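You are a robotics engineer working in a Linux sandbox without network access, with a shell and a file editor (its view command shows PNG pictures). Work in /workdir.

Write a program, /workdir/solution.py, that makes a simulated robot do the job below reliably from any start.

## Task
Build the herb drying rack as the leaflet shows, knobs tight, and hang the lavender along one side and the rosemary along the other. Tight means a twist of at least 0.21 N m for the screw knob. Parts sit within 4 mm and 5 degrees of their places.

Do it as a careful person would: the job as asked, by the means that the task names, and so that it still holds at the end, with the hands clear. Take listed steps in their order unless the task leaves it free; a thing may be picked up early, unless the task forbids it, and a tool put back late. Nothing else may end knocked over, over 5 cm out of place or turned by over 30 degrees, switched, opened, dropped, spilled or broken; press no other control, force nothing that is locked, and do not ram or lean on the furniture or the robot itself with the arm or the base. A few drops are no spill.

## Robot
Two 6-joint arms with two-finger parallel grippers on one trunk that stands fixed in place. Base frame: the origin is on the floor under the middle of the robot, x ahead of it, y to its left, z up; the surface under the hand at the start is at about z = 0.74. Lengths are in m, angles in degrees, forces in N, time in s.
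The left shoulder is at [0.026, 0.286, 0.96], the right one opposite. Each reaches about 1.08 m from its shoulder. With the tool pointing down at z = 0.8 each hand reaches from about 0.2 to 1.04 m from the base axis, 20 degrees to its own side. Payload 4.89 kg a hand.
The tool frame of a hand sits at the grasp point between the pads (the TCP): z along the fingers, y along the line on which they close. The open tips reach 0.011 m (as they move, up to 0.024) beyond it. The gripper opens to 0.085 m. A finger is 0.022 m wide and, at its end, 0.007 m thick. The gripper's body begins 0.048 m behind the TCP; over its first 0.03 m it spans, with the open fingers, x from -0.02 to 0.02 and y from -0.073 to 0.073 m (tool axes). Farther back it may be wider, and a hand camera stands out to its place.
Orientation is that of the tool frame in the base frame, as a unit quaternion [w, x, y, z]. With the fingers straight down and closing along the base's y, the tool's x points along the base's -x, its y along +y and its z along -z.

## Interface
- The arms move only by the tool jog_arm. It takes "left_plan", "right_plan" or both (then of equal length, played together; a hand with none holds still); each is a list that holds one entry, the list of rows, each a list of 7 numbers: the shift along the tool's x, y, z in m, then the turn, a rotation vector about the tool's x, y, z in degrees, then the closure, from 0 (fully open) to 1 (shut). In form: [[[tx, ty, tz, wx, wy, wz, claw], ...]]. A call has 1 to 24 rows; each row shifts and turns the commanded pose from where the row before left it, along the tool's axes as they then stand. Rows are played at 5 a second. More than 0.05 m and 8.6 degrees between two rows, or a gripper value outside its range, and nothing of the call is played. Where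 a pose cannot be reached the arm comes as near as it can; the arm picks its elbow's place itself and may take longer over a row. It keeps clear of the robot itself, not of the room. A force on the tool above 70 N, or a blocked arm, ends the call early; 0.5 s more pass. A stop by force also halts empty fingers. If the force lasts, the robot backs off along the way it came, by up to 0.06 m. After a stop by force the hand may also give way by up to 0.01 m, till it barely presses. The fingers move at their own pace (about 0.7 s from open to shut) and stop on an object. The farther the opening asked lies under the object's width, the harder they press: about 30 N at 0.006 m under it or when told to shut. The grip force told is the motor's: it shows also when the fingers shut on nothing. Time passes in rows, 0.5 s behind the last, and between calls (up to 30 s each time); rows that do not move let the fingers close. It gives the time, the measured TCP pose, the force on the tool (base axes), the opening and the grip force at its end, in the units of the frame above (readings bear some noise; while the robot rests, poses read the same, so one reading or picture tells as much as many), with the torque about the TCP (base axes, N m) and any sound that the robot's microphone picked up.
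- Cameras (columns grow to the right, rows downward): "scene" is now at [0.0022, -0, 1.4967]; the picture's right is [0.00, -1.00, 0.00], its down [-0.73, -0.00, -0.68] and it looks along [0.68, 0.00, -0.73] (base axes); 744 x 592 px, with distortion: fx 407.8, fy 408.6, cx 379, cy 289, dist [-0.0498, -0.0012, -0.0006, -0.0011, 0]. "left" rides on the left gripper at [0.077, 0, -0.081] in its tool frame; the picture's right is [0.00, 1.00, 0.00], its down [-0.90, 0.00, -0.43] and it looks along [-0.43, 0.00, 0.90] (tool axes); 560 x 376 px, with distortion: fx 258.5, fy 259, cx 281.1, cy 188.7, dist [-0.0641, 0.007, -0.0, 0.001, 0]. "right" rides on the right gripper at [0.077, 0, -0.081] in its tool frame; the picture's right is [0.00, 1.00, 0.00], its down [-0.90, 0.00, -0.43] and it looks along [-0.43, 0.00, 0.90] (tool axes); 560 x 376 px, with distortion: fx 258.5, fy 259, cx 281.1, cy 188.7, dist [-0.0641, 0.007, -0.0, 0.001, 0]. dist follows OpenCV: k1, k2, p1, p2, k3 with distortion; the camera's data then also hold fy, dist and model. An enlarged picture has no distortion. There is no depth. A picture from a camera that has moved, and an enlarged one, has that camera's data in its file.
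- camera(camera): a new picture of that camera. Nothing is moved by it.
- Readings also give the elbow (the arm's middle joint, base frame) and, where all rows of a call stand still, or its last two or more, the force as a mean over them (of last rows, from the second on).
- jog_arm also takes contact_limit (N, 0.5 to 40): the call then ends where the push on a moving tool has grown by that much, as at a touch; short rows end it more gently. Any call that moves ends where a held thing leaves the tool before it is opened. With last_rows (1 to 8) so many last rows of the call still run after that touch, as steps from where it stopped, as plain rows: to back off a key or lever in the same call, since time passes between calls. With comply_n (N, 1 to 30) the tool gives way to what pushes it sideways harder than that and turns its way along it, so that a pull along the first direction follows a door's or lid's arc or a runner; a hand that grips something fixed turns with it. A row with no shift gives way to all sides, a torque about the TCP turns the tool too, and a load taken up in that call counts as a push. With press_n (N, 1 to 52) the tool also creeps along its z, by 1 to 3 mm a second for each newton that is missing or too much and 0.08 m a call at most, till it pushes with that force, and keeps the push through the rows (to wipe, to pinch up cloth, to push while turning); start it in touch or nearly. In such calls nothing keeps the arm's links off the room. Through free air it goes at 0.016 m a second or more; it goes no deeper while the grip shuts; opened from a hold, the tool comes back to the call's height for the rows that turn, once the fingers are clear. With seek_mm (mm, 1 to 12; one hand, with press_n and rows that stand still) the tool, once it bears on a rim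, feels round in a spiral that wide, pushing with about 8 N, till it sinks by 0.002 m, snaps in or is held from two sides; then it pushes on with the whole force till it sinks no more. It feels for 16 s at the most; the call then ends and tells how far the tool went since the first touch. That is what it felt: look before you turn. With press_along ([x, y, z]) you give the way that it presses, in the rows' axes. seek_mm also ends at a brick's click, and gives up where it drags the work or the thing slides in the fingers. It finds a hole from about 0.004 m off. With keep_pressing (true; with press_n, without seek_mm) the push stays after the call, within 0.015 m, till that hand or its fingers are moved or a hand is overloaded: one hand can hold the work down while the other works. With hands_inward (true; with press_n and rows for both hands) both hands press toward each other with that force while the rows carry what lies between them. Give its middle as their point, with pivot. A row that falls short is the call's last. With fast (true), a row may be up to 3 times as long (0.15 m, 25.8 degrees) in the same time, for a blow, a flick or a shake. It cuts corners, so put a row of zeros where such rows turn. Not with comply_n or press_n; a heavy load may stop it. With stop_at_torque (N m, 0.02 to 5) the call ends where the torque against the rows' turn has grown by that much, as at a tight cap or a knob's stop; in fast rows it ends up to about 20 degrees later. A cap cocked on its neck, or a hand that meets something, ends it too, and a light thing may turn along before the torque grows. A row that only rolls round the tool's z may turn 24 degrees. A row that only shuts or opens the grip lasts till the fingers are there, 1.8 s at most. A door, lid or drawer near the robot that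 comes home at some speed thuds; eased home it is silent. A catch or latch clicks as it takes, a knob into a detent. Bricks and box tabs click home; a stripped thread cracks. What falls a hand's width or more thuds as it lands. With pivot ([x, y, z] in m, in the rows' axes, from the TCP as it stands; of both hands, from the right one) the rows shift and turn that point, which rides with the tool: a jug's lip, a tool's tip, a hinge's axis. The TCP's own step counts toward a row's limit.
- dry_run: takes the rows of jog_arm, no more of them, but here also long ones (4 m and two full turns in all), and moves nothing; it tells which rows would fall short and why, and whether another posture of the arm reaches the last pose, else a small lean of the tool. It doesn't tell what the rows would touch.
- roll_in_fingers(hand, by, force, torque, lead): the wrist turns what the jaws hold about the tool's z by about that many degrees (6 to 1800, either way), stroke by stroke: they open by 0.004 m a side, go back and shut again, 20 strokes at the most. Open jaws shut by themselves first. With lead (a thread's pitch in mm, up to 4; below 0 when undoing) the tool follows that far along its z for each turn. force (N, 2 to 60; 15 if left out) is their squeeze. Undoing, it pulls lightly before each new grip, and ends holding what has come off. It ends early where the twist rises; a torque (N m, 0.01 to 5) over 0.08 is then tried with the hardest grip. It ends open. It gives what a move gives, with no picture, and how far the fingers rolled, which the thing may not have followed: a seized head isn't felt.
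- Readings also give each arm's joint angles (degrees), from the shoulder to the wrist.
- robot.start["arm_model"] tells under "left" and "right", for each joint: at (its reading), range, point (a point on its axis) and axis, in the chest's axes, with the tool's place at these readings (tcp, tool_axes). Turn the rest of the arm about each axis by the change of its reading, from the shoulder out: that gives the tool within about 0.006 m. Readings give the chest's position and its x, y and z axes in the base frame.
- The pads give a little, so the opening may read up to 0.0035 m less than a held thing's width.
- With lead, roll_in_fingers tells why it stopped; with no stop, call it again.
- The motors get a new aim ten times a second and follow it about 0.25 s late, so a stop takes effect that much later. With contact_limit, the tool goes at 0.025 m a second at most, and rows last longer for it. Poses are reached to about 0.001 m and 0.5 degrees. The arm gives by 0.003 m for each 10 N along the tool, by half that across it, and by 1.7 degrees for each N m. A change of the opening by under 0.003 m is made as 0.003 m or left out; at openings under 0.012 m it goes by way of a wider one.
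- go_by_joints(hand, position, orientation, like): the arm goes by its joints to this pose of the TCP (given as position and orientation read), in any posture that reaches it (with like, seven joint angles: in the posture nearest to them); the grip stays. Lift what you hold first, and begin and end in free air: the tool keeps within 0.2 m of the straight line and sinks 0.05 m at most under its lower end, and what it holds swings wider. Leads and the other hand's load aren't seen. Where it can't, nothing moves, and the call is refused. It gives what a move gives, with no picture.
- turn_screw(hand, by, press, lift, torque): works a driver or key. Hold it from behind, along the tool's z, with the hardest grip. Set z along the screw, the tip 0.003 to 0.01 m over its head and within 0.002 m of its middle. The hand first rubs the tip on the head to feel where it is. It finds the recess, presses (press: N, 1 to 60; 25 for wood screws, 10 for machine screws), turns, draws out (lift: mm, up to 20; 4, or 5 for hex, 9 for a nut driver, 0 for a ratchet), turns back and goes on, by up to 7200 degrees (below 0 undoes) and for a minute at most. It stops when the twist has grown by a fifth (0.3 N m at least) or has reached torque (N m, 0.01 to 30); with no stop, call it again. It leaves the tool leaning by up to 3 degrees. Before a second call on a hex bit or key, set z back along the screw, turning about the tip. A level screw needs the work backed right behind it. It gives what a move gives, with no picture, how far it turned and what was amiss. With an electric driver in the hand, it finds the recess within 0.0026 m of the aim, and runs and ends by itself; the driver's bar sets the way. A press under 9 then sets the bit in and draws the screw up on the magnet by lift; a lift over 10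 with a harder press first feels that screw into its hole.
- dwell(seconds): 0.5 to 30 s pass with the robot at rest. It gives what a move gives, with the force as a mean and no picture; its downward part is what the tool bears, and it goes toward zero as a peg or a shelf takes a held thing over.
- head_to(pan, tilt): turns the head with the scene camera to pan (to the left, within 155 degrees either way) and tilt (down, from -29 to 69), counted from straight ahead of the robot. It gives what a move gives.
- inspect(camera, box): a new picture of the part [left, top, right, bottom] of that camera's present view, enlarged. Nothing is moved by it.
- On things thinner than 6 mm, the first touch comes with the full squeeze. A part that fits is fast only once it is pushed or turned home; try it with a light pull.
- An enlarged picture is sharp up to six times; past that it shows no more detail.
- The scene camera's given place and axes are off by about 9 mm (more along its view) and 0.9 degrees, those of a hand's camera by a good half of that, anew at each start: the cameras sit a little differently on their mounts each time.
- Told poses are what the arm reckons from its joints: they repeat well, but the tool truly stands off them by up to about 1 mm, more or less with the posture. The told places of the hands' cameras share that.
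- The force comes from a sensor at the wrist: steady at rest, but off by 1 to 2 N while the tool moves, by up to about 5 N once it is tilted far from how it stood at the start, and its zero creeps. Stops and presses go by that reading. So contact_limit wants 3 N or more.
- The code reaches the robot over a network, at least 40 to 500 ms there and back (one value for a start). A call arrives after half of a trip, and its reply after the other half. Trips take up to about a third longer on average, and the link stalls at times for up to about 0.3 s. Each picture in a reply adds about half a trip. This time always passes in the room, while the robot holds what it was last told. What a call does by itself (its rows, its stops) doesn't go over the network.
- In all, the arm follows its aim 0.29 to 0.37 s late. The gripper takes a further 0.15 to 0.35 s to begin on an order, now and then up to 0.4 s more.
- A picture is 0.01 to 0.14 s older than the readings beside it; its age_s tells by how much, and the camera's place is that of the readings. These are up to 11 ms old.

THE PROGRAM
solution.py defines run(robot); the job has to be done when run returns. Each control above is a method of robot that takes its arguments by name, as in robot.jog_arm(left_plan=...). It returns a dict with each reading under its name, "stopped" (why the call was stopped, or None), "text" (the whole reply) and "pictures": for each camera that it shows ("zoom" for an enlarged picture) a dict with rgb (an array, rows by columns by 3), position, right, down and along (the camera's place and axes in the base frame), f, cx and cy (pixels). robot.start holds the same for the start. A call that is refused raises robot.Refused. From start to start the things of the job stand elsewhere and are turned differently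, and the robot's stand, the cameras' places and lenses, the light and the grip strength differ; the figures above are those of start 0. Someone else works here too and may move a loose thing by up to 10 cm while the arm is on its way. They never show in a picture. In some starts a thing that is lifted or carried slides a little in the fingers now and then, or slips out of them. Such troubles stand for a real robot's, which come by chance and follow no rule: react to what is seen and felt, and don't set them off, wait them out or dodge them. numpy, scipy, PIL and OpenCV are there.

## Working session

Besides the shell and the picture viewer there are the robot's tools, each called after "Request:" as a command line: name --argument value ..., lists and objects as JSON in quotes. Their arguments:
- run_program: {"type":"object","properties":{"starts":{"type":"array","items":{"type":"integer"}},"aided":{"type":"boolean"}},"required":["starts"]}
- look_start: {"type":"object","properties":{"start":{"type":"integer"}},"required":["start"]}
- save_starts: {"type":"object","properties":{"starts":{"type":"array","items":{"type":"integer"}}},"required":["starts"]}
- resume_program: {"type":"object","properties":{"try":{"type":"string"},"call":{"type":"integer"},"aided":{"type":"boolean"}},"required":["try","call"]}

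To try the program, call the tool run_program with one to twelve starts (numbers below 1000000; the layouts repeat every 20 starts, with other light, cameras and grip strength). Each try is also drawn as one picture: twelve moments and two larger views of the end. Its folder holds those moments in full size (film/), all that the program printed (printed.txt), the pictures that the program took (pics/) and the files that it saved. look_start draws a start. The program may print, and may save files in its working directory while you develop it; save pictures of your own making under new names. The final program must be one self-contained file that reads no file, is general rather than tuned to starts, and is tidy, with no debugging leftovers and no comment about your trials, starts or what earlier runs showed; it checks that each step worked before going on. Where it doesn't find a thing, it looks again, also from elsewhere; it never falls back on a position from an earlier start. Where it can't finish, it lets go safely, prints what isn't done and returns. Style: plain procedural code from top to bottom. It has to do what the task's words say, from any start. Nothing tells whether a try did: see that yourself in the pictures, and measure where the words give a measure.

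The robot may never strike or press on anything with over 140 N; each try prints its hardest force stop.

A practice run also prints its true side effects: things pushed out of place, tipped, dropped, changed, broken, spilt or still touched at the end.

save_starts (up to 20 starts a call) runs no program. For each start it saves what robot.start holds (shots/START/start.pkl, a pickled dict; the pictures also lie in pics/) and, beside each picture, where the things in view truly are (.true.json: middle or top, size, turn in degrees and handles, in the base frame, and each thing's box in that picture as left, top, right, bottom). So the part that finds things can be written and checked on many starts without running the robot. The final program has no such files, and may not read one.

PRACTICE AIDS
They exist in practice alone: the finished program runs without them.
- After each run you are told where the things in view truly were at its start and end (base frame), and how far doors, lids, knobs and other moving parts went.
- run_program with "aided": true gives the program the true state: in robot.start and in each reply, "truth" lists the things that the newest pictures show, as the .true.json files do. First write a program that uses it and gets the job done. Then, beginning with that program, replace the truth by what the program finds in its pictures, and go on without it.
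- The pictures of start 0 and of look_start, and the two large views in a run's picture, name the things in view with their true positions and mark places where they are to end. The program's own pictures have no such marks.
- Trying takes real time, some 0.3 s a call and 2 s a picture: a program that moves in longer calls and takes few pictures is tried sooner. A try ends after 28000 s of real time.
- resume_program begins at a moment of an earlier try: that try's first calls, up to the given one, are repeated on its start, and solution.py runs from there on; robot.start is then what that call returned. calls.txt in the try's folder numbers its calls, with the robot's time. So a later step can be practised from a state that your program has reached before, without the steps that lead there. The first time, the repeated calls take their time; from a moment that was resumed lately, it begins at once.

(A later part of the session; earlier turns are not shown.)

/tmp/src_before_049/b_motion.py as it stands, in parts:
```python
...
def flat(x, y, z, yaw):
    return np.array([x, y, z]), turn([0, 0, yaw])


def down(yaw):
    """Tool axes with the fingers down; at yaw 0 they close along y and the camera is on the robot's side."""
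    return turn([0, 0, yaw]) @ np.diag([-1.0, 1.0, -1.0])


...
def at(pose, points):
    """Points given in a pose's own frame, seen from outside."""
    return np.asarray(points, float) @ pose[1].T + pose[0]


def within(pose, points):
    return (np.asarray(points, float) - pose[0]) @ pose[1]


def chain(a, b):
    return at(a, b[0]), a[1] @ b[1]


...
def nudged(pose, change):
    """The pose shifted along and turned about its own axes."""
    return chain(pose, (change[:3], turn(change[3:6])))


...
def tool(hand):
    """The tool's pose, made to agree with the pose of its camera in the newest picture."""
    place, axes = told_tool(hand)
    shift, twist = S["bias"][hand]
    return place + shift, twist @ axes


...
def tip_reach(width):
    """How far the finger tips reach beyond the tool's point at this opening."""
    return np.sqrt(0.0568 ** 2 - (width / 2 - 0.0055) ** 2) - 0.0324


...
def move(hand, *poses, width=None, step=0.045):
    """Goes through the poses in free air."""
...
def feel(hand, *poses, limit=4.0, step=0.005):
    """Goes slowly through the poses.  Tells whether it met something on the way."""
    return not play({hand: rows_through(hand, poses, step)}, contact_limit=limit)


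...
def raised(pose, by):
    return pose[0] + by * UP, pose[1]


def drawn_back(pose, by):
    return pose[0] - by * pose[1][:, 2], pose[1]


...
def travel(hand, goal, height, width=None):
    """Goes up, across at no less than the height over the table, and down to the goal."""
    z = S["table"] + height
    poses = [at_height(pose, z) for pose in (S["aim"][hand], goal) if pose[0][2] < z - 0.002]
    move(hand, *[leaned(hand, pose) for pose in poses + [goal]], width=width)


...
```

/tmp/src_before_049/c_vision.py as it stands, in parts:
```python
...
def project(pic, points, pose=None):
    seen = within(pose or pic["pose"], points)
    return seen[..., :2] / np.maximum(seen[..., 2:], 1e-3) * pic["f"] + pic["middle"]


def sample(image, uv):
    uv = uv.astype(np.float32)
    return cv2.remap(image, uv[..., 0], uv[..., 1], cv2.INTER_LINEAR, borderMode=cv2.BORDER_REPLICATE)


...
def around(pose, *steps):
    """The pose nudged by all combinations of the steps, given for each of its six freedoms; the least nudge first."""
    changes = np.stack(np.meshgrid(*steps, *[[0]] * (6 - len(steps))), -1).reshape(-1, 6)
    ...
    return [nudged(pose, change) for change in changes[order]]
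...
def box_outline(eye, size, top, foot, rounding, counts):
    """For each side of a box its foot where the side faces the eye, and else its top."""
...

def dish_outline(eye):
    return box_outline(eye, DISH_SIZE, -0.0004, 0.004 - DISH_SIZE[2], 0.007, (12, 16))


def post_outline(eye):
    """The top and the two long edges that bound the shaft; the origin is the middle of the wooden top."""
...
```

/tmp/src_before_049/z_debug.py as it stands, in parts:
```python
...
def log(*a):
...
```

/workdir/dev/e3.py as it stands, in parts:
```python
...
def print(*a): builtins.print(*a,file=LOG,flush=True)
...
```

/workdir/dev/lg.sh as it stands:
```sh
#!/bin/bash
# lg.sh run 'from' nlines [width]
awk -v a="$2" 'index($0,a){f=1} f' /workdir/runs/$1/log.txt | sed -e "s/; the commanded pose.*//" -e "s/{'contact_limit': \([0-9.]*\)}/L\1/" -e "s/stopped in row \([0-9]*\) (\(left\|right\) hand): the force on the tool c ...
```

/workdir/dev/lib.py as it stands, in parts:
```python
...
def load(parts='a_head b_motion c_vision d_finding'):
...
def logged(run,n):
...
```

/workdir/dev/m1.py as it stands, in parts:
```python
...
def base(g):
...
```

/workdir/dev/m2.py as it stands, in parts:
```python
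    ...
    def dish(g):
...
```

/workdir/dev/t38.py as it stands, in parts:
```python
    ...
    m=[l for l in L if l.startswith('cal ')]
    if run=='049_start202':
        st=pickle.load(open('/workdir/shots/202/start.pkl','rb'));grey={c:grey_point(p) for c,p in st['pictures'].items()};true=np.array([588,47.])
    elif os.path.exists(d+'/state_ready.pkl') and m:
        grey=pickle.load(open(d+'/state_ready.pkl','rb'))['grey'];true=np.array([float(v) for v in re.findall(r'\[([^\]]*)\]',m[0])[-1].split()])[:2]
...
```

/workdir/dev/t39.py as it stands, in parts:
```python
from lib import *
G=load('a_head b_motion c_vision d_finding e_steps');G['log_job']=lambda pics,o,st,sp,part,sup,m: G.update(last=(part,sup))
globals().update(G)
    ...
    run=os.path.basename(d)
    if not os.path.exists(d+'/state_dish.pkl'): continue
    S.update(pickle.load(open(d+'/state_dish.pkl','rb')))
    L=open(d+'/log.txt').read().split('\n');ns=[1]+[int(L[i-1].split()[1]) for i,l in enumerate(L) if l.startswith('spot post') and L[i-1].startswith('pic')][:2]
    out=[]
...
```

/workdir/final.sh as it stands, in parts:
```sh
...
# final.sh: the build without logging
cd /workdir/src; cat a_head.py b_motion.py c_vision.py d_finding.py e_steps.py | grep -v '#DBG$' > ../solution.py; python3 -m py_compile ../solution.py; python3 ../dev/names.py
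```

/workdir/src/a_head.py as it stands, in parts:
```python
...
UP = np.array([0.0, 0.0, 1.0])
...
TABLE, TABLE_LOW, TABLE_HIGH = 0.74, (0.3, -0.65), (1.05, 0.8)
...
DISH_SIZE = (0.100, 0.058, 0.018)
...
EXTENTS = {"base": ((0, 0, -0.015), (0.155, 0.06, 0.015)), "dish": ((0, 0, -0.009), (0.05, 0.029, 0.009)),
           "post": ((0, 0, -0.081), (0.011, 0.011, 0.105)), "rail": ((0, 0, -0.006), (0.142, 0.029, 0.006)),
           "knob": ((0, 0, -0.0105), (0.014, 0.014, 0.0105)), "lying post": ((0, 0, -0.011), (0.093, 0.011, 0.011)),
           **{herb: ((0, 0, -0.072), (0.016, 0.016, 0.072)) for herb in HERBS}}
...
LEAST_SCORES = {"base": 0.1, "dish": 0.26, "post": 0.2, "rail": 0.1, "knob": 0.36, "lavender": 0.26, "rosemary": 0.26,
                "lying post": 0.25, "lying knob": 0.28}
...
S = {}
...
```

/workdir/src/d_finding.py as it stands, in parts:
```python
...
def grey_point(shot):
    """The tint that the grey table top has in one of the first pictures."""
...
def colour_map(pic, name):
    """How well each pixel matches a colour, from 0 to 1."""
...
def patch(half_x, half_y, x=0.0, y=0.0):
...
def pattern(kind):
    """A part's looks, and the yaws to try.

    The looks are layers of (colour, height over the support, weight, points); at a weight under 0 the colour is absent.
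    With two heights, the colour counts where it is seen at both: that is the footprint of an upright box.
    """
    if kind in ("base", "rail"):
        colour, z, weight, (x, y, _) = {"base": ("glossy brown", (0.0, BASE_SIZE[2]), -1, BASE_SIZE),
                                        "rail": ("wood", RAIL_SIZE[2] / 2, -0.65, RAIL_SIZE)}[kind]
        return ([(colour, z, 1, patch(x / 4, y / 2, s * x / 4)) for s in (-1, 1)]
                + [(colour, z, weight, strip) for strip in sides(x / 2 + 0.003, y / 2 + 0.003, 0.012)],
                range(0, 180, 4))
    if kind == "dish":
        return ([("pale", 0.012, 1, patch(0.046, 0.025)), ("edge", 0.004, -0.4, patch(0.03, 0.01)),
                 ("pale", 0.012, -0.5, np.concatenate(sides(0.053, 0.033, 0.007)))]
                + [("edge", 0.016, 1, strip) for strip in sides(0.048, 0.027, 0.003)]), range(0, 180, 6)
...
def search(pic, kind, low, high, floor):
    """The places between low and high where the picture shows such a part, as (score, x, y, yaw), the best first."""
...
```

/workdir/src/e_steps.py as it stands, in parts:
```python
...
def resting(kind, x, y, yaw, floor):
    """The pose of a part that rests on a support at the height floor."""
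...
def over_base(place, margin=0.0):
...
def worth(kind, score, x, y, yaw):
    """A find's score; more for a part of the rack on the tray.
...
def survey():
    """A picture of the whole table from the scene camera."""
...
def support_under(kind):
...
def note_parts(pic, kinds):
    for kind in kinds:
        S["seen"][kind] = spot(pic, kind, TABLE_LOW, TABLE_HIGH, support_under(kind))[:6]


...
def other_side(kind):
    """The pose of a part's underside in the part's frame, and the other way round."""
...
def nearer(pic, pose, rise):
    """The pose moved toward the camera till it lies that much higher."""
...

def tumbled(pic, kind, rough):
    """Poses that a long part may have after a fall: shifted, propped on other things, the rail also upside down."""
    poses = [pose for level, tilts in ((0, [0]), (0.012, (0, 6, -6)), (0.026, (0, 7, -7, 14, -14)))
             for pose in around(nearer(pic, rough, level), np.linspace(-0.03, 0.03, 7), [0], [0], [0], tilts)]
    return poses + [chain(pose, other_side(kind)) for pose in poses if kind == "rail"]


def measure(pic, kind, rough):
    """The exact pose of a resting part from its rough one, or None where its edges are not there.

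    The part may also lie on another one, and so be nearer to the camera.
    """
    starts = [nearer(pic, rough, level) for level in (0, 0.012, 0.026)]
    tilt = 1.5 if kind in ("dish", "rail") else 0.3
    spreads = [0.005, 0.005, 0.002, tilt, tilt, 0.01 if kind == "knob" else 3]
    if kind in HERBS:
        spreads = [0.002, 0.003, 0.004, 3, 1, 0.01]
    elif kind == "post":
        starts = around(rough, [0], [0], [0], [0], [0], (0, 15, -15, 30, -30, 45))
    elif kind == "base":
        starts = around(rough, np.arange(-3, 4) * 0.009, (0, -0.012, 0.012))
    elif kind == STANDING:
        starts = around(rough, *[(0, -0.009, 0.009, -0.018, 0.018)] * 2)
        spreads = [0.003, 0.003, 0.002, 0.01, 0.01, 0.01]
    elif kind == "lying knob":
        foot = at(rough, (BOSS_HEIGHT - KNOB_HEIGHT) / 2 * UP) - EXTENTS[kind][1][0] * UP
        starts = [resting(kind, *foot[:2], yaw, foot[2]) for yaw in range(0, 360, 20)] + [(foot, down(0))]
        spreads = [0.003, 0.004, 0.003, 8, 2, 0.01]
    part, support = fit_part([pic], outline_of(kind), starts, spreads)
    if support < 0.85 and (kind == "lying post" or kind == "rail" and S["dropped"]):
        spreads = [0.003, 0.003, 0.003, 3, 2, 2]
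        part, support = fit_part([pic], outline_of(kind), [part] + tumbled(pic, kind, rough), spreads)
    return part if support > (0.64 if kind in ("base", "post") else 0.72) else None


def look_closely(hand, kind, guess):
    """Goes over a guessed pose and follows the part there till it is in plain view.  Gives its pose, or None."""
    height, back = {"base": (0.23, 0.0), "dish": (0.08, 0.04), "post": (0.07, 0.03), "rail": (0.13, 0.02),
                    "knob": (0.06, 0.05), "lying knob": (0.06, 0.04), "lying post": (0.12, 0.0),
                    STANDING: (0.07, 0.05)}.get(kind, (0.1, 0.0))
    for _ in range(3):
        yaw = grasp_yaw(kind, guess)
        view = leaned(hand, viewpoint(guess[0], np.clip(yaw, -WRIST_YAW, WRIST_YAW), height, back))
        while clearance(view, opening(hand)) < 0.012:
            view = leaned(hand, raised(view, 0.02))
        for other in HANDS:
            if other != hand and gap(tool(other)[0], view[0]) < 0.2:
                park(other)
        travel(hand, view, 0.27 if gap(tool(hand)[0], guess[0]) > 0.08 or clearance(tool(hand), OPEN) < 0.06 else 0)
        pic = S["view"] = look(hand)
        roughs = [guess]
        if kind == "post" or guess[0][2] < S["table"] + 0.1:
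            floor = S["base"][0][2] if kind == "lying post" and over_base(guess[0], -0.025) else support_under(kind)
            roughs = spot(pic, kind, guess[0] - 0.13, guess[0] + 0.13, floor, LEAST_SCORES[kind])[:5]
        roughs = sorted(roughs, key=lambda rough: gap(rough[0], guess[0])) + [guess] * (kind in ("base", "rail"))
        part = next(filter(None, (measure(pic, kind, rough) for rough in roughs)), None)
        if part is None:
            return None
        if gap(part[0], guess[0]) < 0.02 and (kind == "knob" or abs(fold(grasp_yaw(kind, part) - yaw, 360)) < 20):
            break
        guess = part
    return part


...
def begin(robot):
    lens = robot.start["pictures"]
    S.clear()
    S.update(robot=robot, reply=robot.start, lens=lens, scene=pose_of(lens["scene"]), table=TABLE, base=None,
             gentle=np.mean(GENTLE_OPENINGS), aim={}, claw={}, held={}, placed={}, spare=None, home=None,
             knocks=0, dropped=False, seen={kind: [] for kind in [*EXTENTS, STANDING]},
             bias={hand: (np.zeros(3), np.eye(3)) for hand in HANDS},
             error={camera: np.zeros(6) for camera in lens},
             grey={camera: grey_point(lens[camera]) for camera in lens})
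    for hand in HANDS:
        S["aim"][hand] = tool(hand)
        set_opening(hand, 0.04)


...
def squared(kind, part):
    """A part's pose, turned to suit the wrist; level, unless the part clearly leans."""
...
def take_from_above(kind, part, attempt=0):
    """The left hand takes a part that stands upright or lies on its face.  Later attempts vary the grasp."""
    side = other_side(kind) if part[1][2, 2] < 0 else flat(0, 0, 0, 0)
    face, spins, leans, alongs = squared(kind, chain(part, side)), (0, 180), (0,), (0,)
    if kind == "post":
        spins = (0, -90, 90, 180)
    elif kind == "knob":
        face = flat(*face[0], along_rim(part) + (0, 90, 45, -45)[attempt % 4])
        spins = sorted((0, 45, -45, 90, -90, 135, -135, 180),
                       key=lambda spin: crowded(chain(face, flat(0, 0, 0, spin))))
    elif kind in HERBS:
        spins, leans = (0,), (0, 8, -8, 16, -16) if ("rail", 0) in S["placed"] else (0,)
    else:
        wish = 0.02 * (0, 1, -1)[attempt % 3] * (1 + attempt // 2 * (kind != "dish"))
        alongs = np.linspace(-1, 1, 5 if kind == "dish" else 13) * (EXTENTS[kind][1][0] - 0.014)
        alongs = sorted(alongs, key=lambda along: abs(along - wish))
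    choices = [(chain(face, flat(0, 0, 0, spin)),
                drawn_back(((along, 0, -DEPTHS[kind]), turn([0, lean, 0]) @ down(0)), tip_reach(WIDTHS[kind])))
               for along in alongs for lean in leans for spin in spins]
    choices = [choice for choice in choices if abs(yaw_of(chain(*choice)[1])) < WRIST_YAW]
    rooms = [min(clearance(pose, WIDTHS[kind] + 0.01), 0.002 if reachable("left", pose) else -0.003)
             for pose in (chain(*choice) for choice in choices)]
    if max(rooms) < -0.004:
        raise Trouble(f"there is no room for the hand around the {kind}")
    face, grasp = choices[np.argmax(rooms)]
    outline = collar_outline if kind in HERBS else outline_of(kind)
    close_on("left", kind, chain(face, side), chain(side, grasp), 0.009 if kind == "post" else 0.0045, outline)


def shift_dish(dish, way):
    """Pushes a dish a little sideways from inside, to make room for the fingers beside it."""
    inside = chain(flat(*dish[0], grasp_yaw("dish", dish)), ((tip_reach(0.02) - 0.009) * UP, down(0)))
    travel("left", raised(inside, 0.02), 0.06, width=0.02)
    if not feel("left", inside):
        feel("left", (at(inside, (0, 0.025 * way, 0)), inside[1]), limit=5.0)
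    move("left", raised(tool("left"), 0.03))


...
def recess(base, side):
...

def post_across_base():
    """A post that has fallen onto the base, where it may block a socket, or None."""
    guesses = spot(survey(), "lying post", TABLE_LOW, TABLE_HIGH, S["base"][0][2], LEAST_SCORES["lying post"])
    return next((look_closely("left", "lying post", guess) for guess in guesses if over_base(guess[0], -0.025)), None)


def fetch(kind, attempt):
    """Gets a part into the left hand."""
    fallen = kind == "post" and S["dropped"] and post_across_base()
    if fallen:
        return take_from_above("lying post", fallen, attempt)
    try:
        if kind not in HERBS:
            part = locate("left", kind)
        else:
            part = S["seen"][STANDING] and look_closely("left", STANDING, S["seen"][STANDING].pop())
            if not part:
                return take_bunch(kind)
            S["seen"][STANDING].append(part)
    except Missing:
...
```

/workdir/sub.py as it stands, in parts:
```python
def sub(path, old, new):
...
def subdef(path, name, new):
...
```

Request:
resume_program --try "049_start206" --call 25 --aided true

```text
start 206: the program ran to its end; ended at 402 s after 220 calls; force stops 0; side effects: herb dish1 was dropped, not set down; herb dish2 was dropped, not set down; picture: runs/059_start206/film.png
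truly, at the start (base frame, m): herb rack base middle [0.813, 0.031, 0.755], turned -82.0 degrees; rack post middle [0.841, 0.362, 0.848], turned -89.0 degrees; bud dish middle [0.604, 0.321, 0.753], turned -89.0 degrees; rack post middle [0.841, 0.287, 0.848], turned -89.0 degrees; bud dish middle [0.694, 0.322, 0.753], turned -89.0 degrees; slotted rail middle [0.715, 0.434, 0.75], turned 1.0 degrees; lavender bunch middle [0.634, -0.219, 0.756], turned -92.0 degrees; lavender bunch middle [0.633, -0.275, 0.756], turned -92.0 degrees; lavender bunch middle [0.632, -0.331, 0.756], turned -92.0 degrees; lavender bunch middle [0.631, -0.387, 0.756], turned -92.0 degrees; rosemary bunch middle [0.804, -0.223, 0.756], turned -92.0 degrees; rosemary bunch middle [0.803, -0.279, 0.756], turned -92.0 degrees; rosemary bunch middle [0.802, -0.335, 0.756], turned -92.0 degrees; rosemary bunch middle [0.8, -0.391, 0.756], turned -92.0 degrees; screw knob middle [0.767, 0.356, 0.754], turned 14.0 degrees; screw knob middle [0.773, 0.287, 0.754], turned 91.0 degrees
truly, at the end (base frame, m): herb rack base middle [0.699, 0.043, 0.755], turned -82.0 degrees; rack post middle [0.841, 0.362, 0.848], turned -89.0 degrees; bud dish middle [0.671, 0.104, 0.779], turned -85.0 degrees; rack post middle [0.841, 0.287, 0.848], turned -89.0 degrees; bud dish middle [0.846, 0.151, 0.749], turned 63.0 degrees; slotted rail middle [0.715, 0.434, 0.75], turned 1.0 degrees; lavender bunch middle [0.634, -0.219, 0.756], turned -92.0 degrees; lavender bunch middle [0.633, -0.275, 0.756], turned -92.0 degrees; lavender bunch middle [0.632, -0.331, 0.756], turned -92.0 degrees; lavender bunch middle [0.631, -0.387, 0.756], turned -92.0 degrees; rosemary bunch middle [0.804, -0.223, 0.756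], turned -92.0 degrees; rosemary bunch middle [0.803, -0.279, 0.756], turned -92.0 degrees; rosemary bunch middle [0.802, -0.335, 0.756], turned -92.0 degrees; rosemary bunch middle [0.8, -0.391, 0.756], turned -92.0 degrees; screw knob middle [0.767, 0.356, 0.754], turned 14.0 degrees; screw knob middle [0.773, 0.287, 0.754], turned 91.0 degrees
drop 0.68 [([-61, -19, 9], -3, 0), ([-274, 33, -17], -7, 0)]
Trying again: dropped.
Trying again: the fingers met something on their way to the dish.
Trying again: the fingers did not shut on the dish.
drop 0.87 [([-61, -19, 9], -3, 0), ([75, -5, 9], 0, 0)]
Trying again: dropped.
Trying again: the dish does not go into its seat.
Trying again: the dish does not sit in its place.
Trying again: the dish does not sit in its place.
Trying again: the dish does not sit in its place.
Trying again: the dish does not sit in its place.
Trying again: the dish does not sit in its place.
Trying again: the left hand was stopped: stopped in row 8 (left hand): the held thing left the tool; the commanded pose is now the measured one.
Trying again: the fingers did not shut on the dish.
failed a dish could not be put in its place
```

```bash
cd /workdir; dev/lg.sh 058_start203 "DROPPED" 34 165 | sed 's/T=\[[^]]*\]//' | grep -v "^pic"; python3 dev/ov.py /workdir/runs/058_start203 3 4 5 6 7 8 9
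```

```text
DROPPED
TROUBLE dropped
== dish 1 1 50.6
 t=52 l p=[631.2 138.5 912.5] z=[-0.1 -0.2] yaw=-88.0 F=[0.1, 0.3, 0.0]  w=68.1 g=0 
 t=53 l p=[630.7 119.1 882.6] z=[0.1 0.1] yaw=-88.0 F=[0.2, 0.1, 0.2]  w=68.1 g=0 
FIT [5] dish sup=0.71 m=13 at=[629.6 142.7 780. ] yaw=-88.1 d=[-4. -0.6 -2.8] [0.2 0.8 0.1] err=[ 14.6 -41.2 -8. ] tilt=0
 t=55 l p=[629.1 143.1 814.8] z=[0. 0.1] yaw=-88.0 F=[0.2, -0.1, 0.2]  w=68.1 g=0 
FIT [5, 6] dish sup=0.68 m=7 at=[629.7 143.5 775.9] yaw=-88.3 d=[-0.8 0.1 -4.1] [-0. 0. -0.2] err=[ 14.6 -40.5 -12.1] tilt=0
 t=56 l p=[629.5 144.1 804.8] z=[-0.2 -0. ] yaw=-88.1 F=[0.6, -0.5, 1.2]  w=68.1 g=1 L4.0 ['TOUCH5
 t=58 l p=[629.6 142.2 815.1] z=[-0.1 0.1] yaw=-88.6 F=[0.0, -0.3, -0.8]  w=68.1 g=0 
TROUBLE the fingers met something on their way to the dish
== dish 1 2 57.8
 t=59 l p=[631. 118.7 882.8] z=[ 0.2 -0. ] yaw=-88.1 F=[-0.1, 0.1, -0.3]  w=68.1 g=0 
FIT [7] dish sup=0.71 m=14 at=[629.7 142.6 780.3] yaw=-88.1 d=[-3.9 -0.5 -2.5] [0.2 0.7 0.1] err=[ 14.7 -41.3 -7.7] tilt=0
 t=61 l p=[629.8 143. 815.6] z=[0.2 0. ] yaw=-88.1 F=[-0.1, -0.2, 0.2]  w=68.1 g=0 
FIT [7, 8] dish sup=0.41 m=5 at=[629.5 143.6 776.2] yaw=-88.3 d=[-1.1 -0.2 -4.1] [-0. -0. -0.1] err=[ 14.5 -40.4 -11.8] tilt=0
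 t=63 l p=[629.6 143.5 805. ] z=[ 0. -0.] yaw=-88.1 F=[0.6, -0.4, 1.3]  w=68.3 g=0 L4.0 ['TOUCH5
 t=64 l p=[629.8 142.5 815. ] z=[0.2 0. ] yaw=-88.1 F=[0.1, 0.1, -0.8]  w=68.1 g=0 
TROUBLE the fingers met something on their way to the dish
== dish 1 3 64.0
 t=67 l p=[632.2 98.7 841.1] z=[0.2 0. ] yaw=-88.1 F=[0.1, -0.3, -0.4]  w=68.1 g=0 
spot dish [[0.357, 0.614, 0.156, 0.0], [0.311, 0.666, 0.009, 120.0], [0.244, 0.616, 0.009, 84.0], [0.169, 0.664, 0.159, 90.0], [0.136, 0.626, 0.106, 84.0], [0.12, 0.
FIT [9] dish sup=0.45 m=2 at=[609.9 155.2 761.4] yaw=2.0 d=[-3.8 -0.9 0.6] [0.3 1.1 2. ] err=[ -5.2 -28.8 -26.6] tilt=0
FIT [9] dish sup=0.54 m=-3 at=[670.5 10.1 762.8] yaw=-65.9 d=[0.9 4.4 2. ] [ 0.6 -0.8 -5.9] err=[ 55.6 -174. -25.2] tilt=0
 t=72 l p=[589.1 395.1 841.2] z=[0. 0.2] yaw=-90.0 F=[0.0, -0.2, 0.2]  w=68.1 g=0 
spot dish [[0.809, 0.595, 0.455, 90.0], [0.276, 0.583, 0.362, 0.0], [0.201, 0.633, 0.362, 0.0], [0.16, 0.625, 0.412, 138.0], [0.186, 0.468, 0.352, 0.0], [0.132, 0.53
FIT [10] dish sup=1.00 m=28 at=[596.6 458. 761.2] yaw=-89.9 d=[-3. 1.6 0.4] [-0.3 0.2 0.1] err=[ 0.5 -0. -0.8] tilt=0
 t=73 l p=[597.6 418. 841.6] z=[0. 0.2] yaw=-90.0 F=[0.2, -0.9, -0.4]  w=68.1 g=0 
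```

View /tmp/a.png

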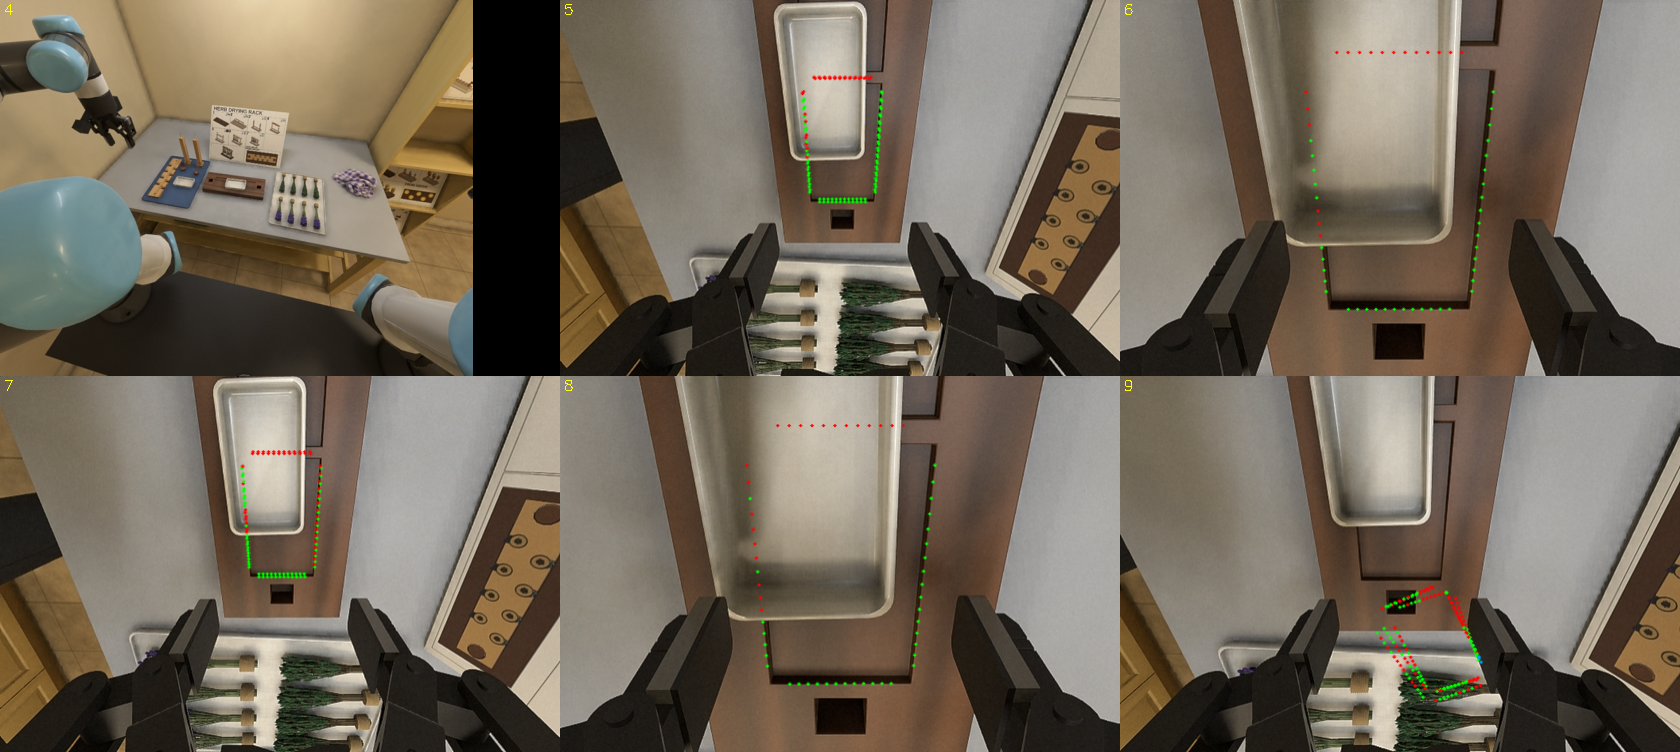

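```bash
cd /workdir; python3 - <<'E'
from sub import *
subdef('e_steps.py','spot','''
def spot(pic, kind, low, high, least=0.0):
    """The rough poses of the parts of a kind that the picture shows, the likeliest first.

    A dish or a post that was lost may also lie on the base.
    """
    floor = support_under(kind)
    found = [(floor, *entry) for entry in search(pic, kind, low, high, floor)]
    if kind in ("dish", "lying post") and S["dropped"]:
        top = S["base"][0][2]
        found += [(top, *entry) for entry in search(pic, kind, low, high, top)]
        found = [entry for entry in found if over_base([*entry[2:4], top]) == (entry[0] == top)]
    found = sorted((entry for entry in found if worth(kind, *entry[1:])), key=lambda entry: -worth(kind, *entry[1:]))
    log("spot", kind, [np.round(f[1:], 3).tolist() for f in found[:6]])  #DBG
    return [resting(kind, x, y, yaw, floor) for floor, score, x, y, yaw in found if score > least]
''')
sub('e_steps.py','spot(pic, kind, TABLE_LOW, TABLE_HIGH, support_under(kind))[:6]','spot(pic, kind, TABLE_LOW, TABLE_HIGH)[:6]')
sub('e_steps.py','''            floor = S["base"][0][2] if kind == "lying post" and over_base(guess[0], -0.025) else support_under(kind)
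            roughs = spot(pic, kind, guess[0] - 0.13, guess[0] + 0.13, floor, LEAST_SCORES[kind])[:5]
''','''            roughs = spot(pic, kind, guess[0] - 0.13, guess[0] + 0.13, LEAST_SCORES[kind])[:5]
''')
subdef('e_steps.py','post_across_base','''
def fallen_on_base(name):
    """A part that has fallen onto the base, where it may be in the way of the next one, or None."""
    guesses = [guess for guess in spot(survey(), name, TABLE_LOW, TABLE_HIGH, 0.2) if over_base(guess[0], 0.03)]
    return next(filter(None, (look_closely("left", name, guess) for guess in guesses[:2])), None)
''')
sub('e_steps.py','''    fallen = kind == "post" and S["dropped"] and post_across_base()
    if fallen:
        return take_from_above("lying post", fallen, attempt)
''','''    name = {"dish": "dish", "post": "lying post"}.get(kind)
    fallen = name and S["dropped"] and fallen_on_base(name)
    if fallen:
        return take_from_above(name, fallen, attempt)
''')
subdef('e_steps.py','tumbled','''
def tumbled(pic, kind, rough):
    """Poses that a long part may have after a fall: shifted, propped on other things, the rail also upside down."""
    shifts, rolls = ([0], (0, 12, -12, 25, -25)) if kind == "dish" else (np.linspace(-0.03, 0.03, 7), [0])
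    levels = [(0, [0]), (0.012, (0, 6, -6)), (0.026, (0, 7, -7, 14, -14))]
    if rough[0][2] > S["table"] + 0.04:
        levels = [(0, (0, 5, -5)), (0.014, (0, 7, -7)), (-0.012, (0, 9, -9, 17, -17))]
    poses = [pose for level, tilts in levels
             for pose in around(nearer(pic, rough, level), shifts, [0], [0], rolls, tilts)]
    return poses + [chain(pose, other_side(kind)) for pose in poses if kind == "rail"]
''')
sub('e_steps.py','''    if support < 0.85 and (kind == "lying post" or kind == "rail" and S["dropped"]):''','''    if support < 0.85 and (kind == "lying post" or kind in ("dish", "rail") and S["dropped"]):''')
sub('c_vision.py','''def dish_outline(eye):
''','''def dish_outline(eye):
    if eye[2] < 0:
        under = other_side("dish")
        return at(under, box_outline(within(under, eye), DISH_SIZE, -0.002, -DISH_SIZE[2], 0.007, (12, 16)))
''')
subdef('e_steps.py','shift_dish','''
def reach_into(dish):
    """Lowers the fingers into a dish.  Tells whether they got in, which they do not where it is upside down."""
    inside = chain(squared("dish", dish), ((tip_reach(0.02) - 0.011) * UP, down(0)))
    travel("left", drawn_back(inside, 0.025), 0.06, width=0.02)
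    return not feel("left", inside)


def shift_dish(dish, way):
    """Pushes a dish a little sideways from inside, to make room for the fingers beside it."""
    if reach_into(dish):
        feel("left", nudged(S["aim"]["left"], np.array([0, 0.025 * way, 0, 0, 0, 0])), limit=5.0)
    move("left", raised(tool("left"), 0.03))
''')
sub('e_steps.py','''    side = other_side(kind) if part[1][2, 2] < 0 else flat(0, 0, 0, 0)
''','''    if kind == "dish" and S["dropped"]:
        part = part if reach_into(part) else chain(part, other_side(kind))
        move("left", drawn_back(tool("left"), 0.04))
    side = other_side(kind) if part[1][2, 2] < 0 else flat(0, 0, 0, 0)
''')
sub('e_steps.py','''        alongs = np.linspace(-1, 1, 5 if kind == "dish" else 13) * (EXTENTS[kind][1][0] - 0.014)
        alongs = sorted(alongs, key=lambda along: abs(along - wish))
''','''        shares = np.linspace(-1, part[1][2, 2] > 0, 5) if kind == "dish" else np.linspace(-1, 1, 13)
        alongs = sorted(shares * (EXTENTS[kind][1][0] - 0.014), key=lambda along: abs(along - wish))
''')
E
cd dev; cat > t40.py <<'E'
from lib import *
G=load('a_head b_motion c_vision d_finding e_steps');G['log_job']=lambda *a:None
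globals().update(G)
def shares(p,pose):
    pts=at(pose,np.c_[patch(0.044,0.023),np.full(len(patch(0.044,0.023)),-0.007)]);uv=project(p,pts)[None]
    return [float(sample(colour_map(p,c),uv).mean()) for c in ('pale','glossy brown')]
full=[];empty=[]
for d in sorted(glob.glob('/workdir/runs/0[234]*_start*')):
    run=os.path.basename(d)
    if not os.path.exists(d+'/state_dish.pkl') or not os.path.exists(d+'/state_ready.pkl'): continue
    S.update(pickle.load(open(d+'/state_dish.pkl','rb')))
    L=open(d+'/log.txt').read().split('\n')
    for i,l in enumerate(L):
        if l.startswith('confirm dish'):
            n=int(L[i-2].split()[1]);side=int(l.split()[2]);p=logged(run,n)
            full.append(shares(p,recess(S['base'],side))+[float(l.split()[-1])])
    p=logged(run,4);empty+=[shares(p,raised(recess(S['base'],s),-0.011)) for s in (-1,1)] if np.linalg.norm(p['pose'][0][:2]-S['base'][0][:2])<0.09 else []
st=pickle.load(open('/workdir/shots/202/start.pkl','rb'));S['grey']={c:grey_point(p) for c,p in st['pictures'].items()}
print('202',[np.round(shares(logged('049_start202',10),flat(0.588+s*0.055*np.cos(np.radians(-106)),0.047+s*0.055*np.sin(np.radians(-106)),0.773,-106)),2) for s in (-1,1)])
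for a in (full,empty): print(len(a));print(np.percentile(a,[0,5,50,95,100],axis=0).round(2))
E
python3 t40.py
```

```text
202 [array([0.35, 0.89]), array([0.01, 1.  ])]
70
[[0.77 0.   0.98]
 [0.81 0.   1.  ]
 [1.   0.   1.  ]
 [1.   0.01 1.  ]
 [1.   0.02 1.  ]]
46
[[0.   0.  ]
 [0.   0.08]
 [0.17 0.98]
 [0.93 1.  ]
 [1.   1.  ]]
```

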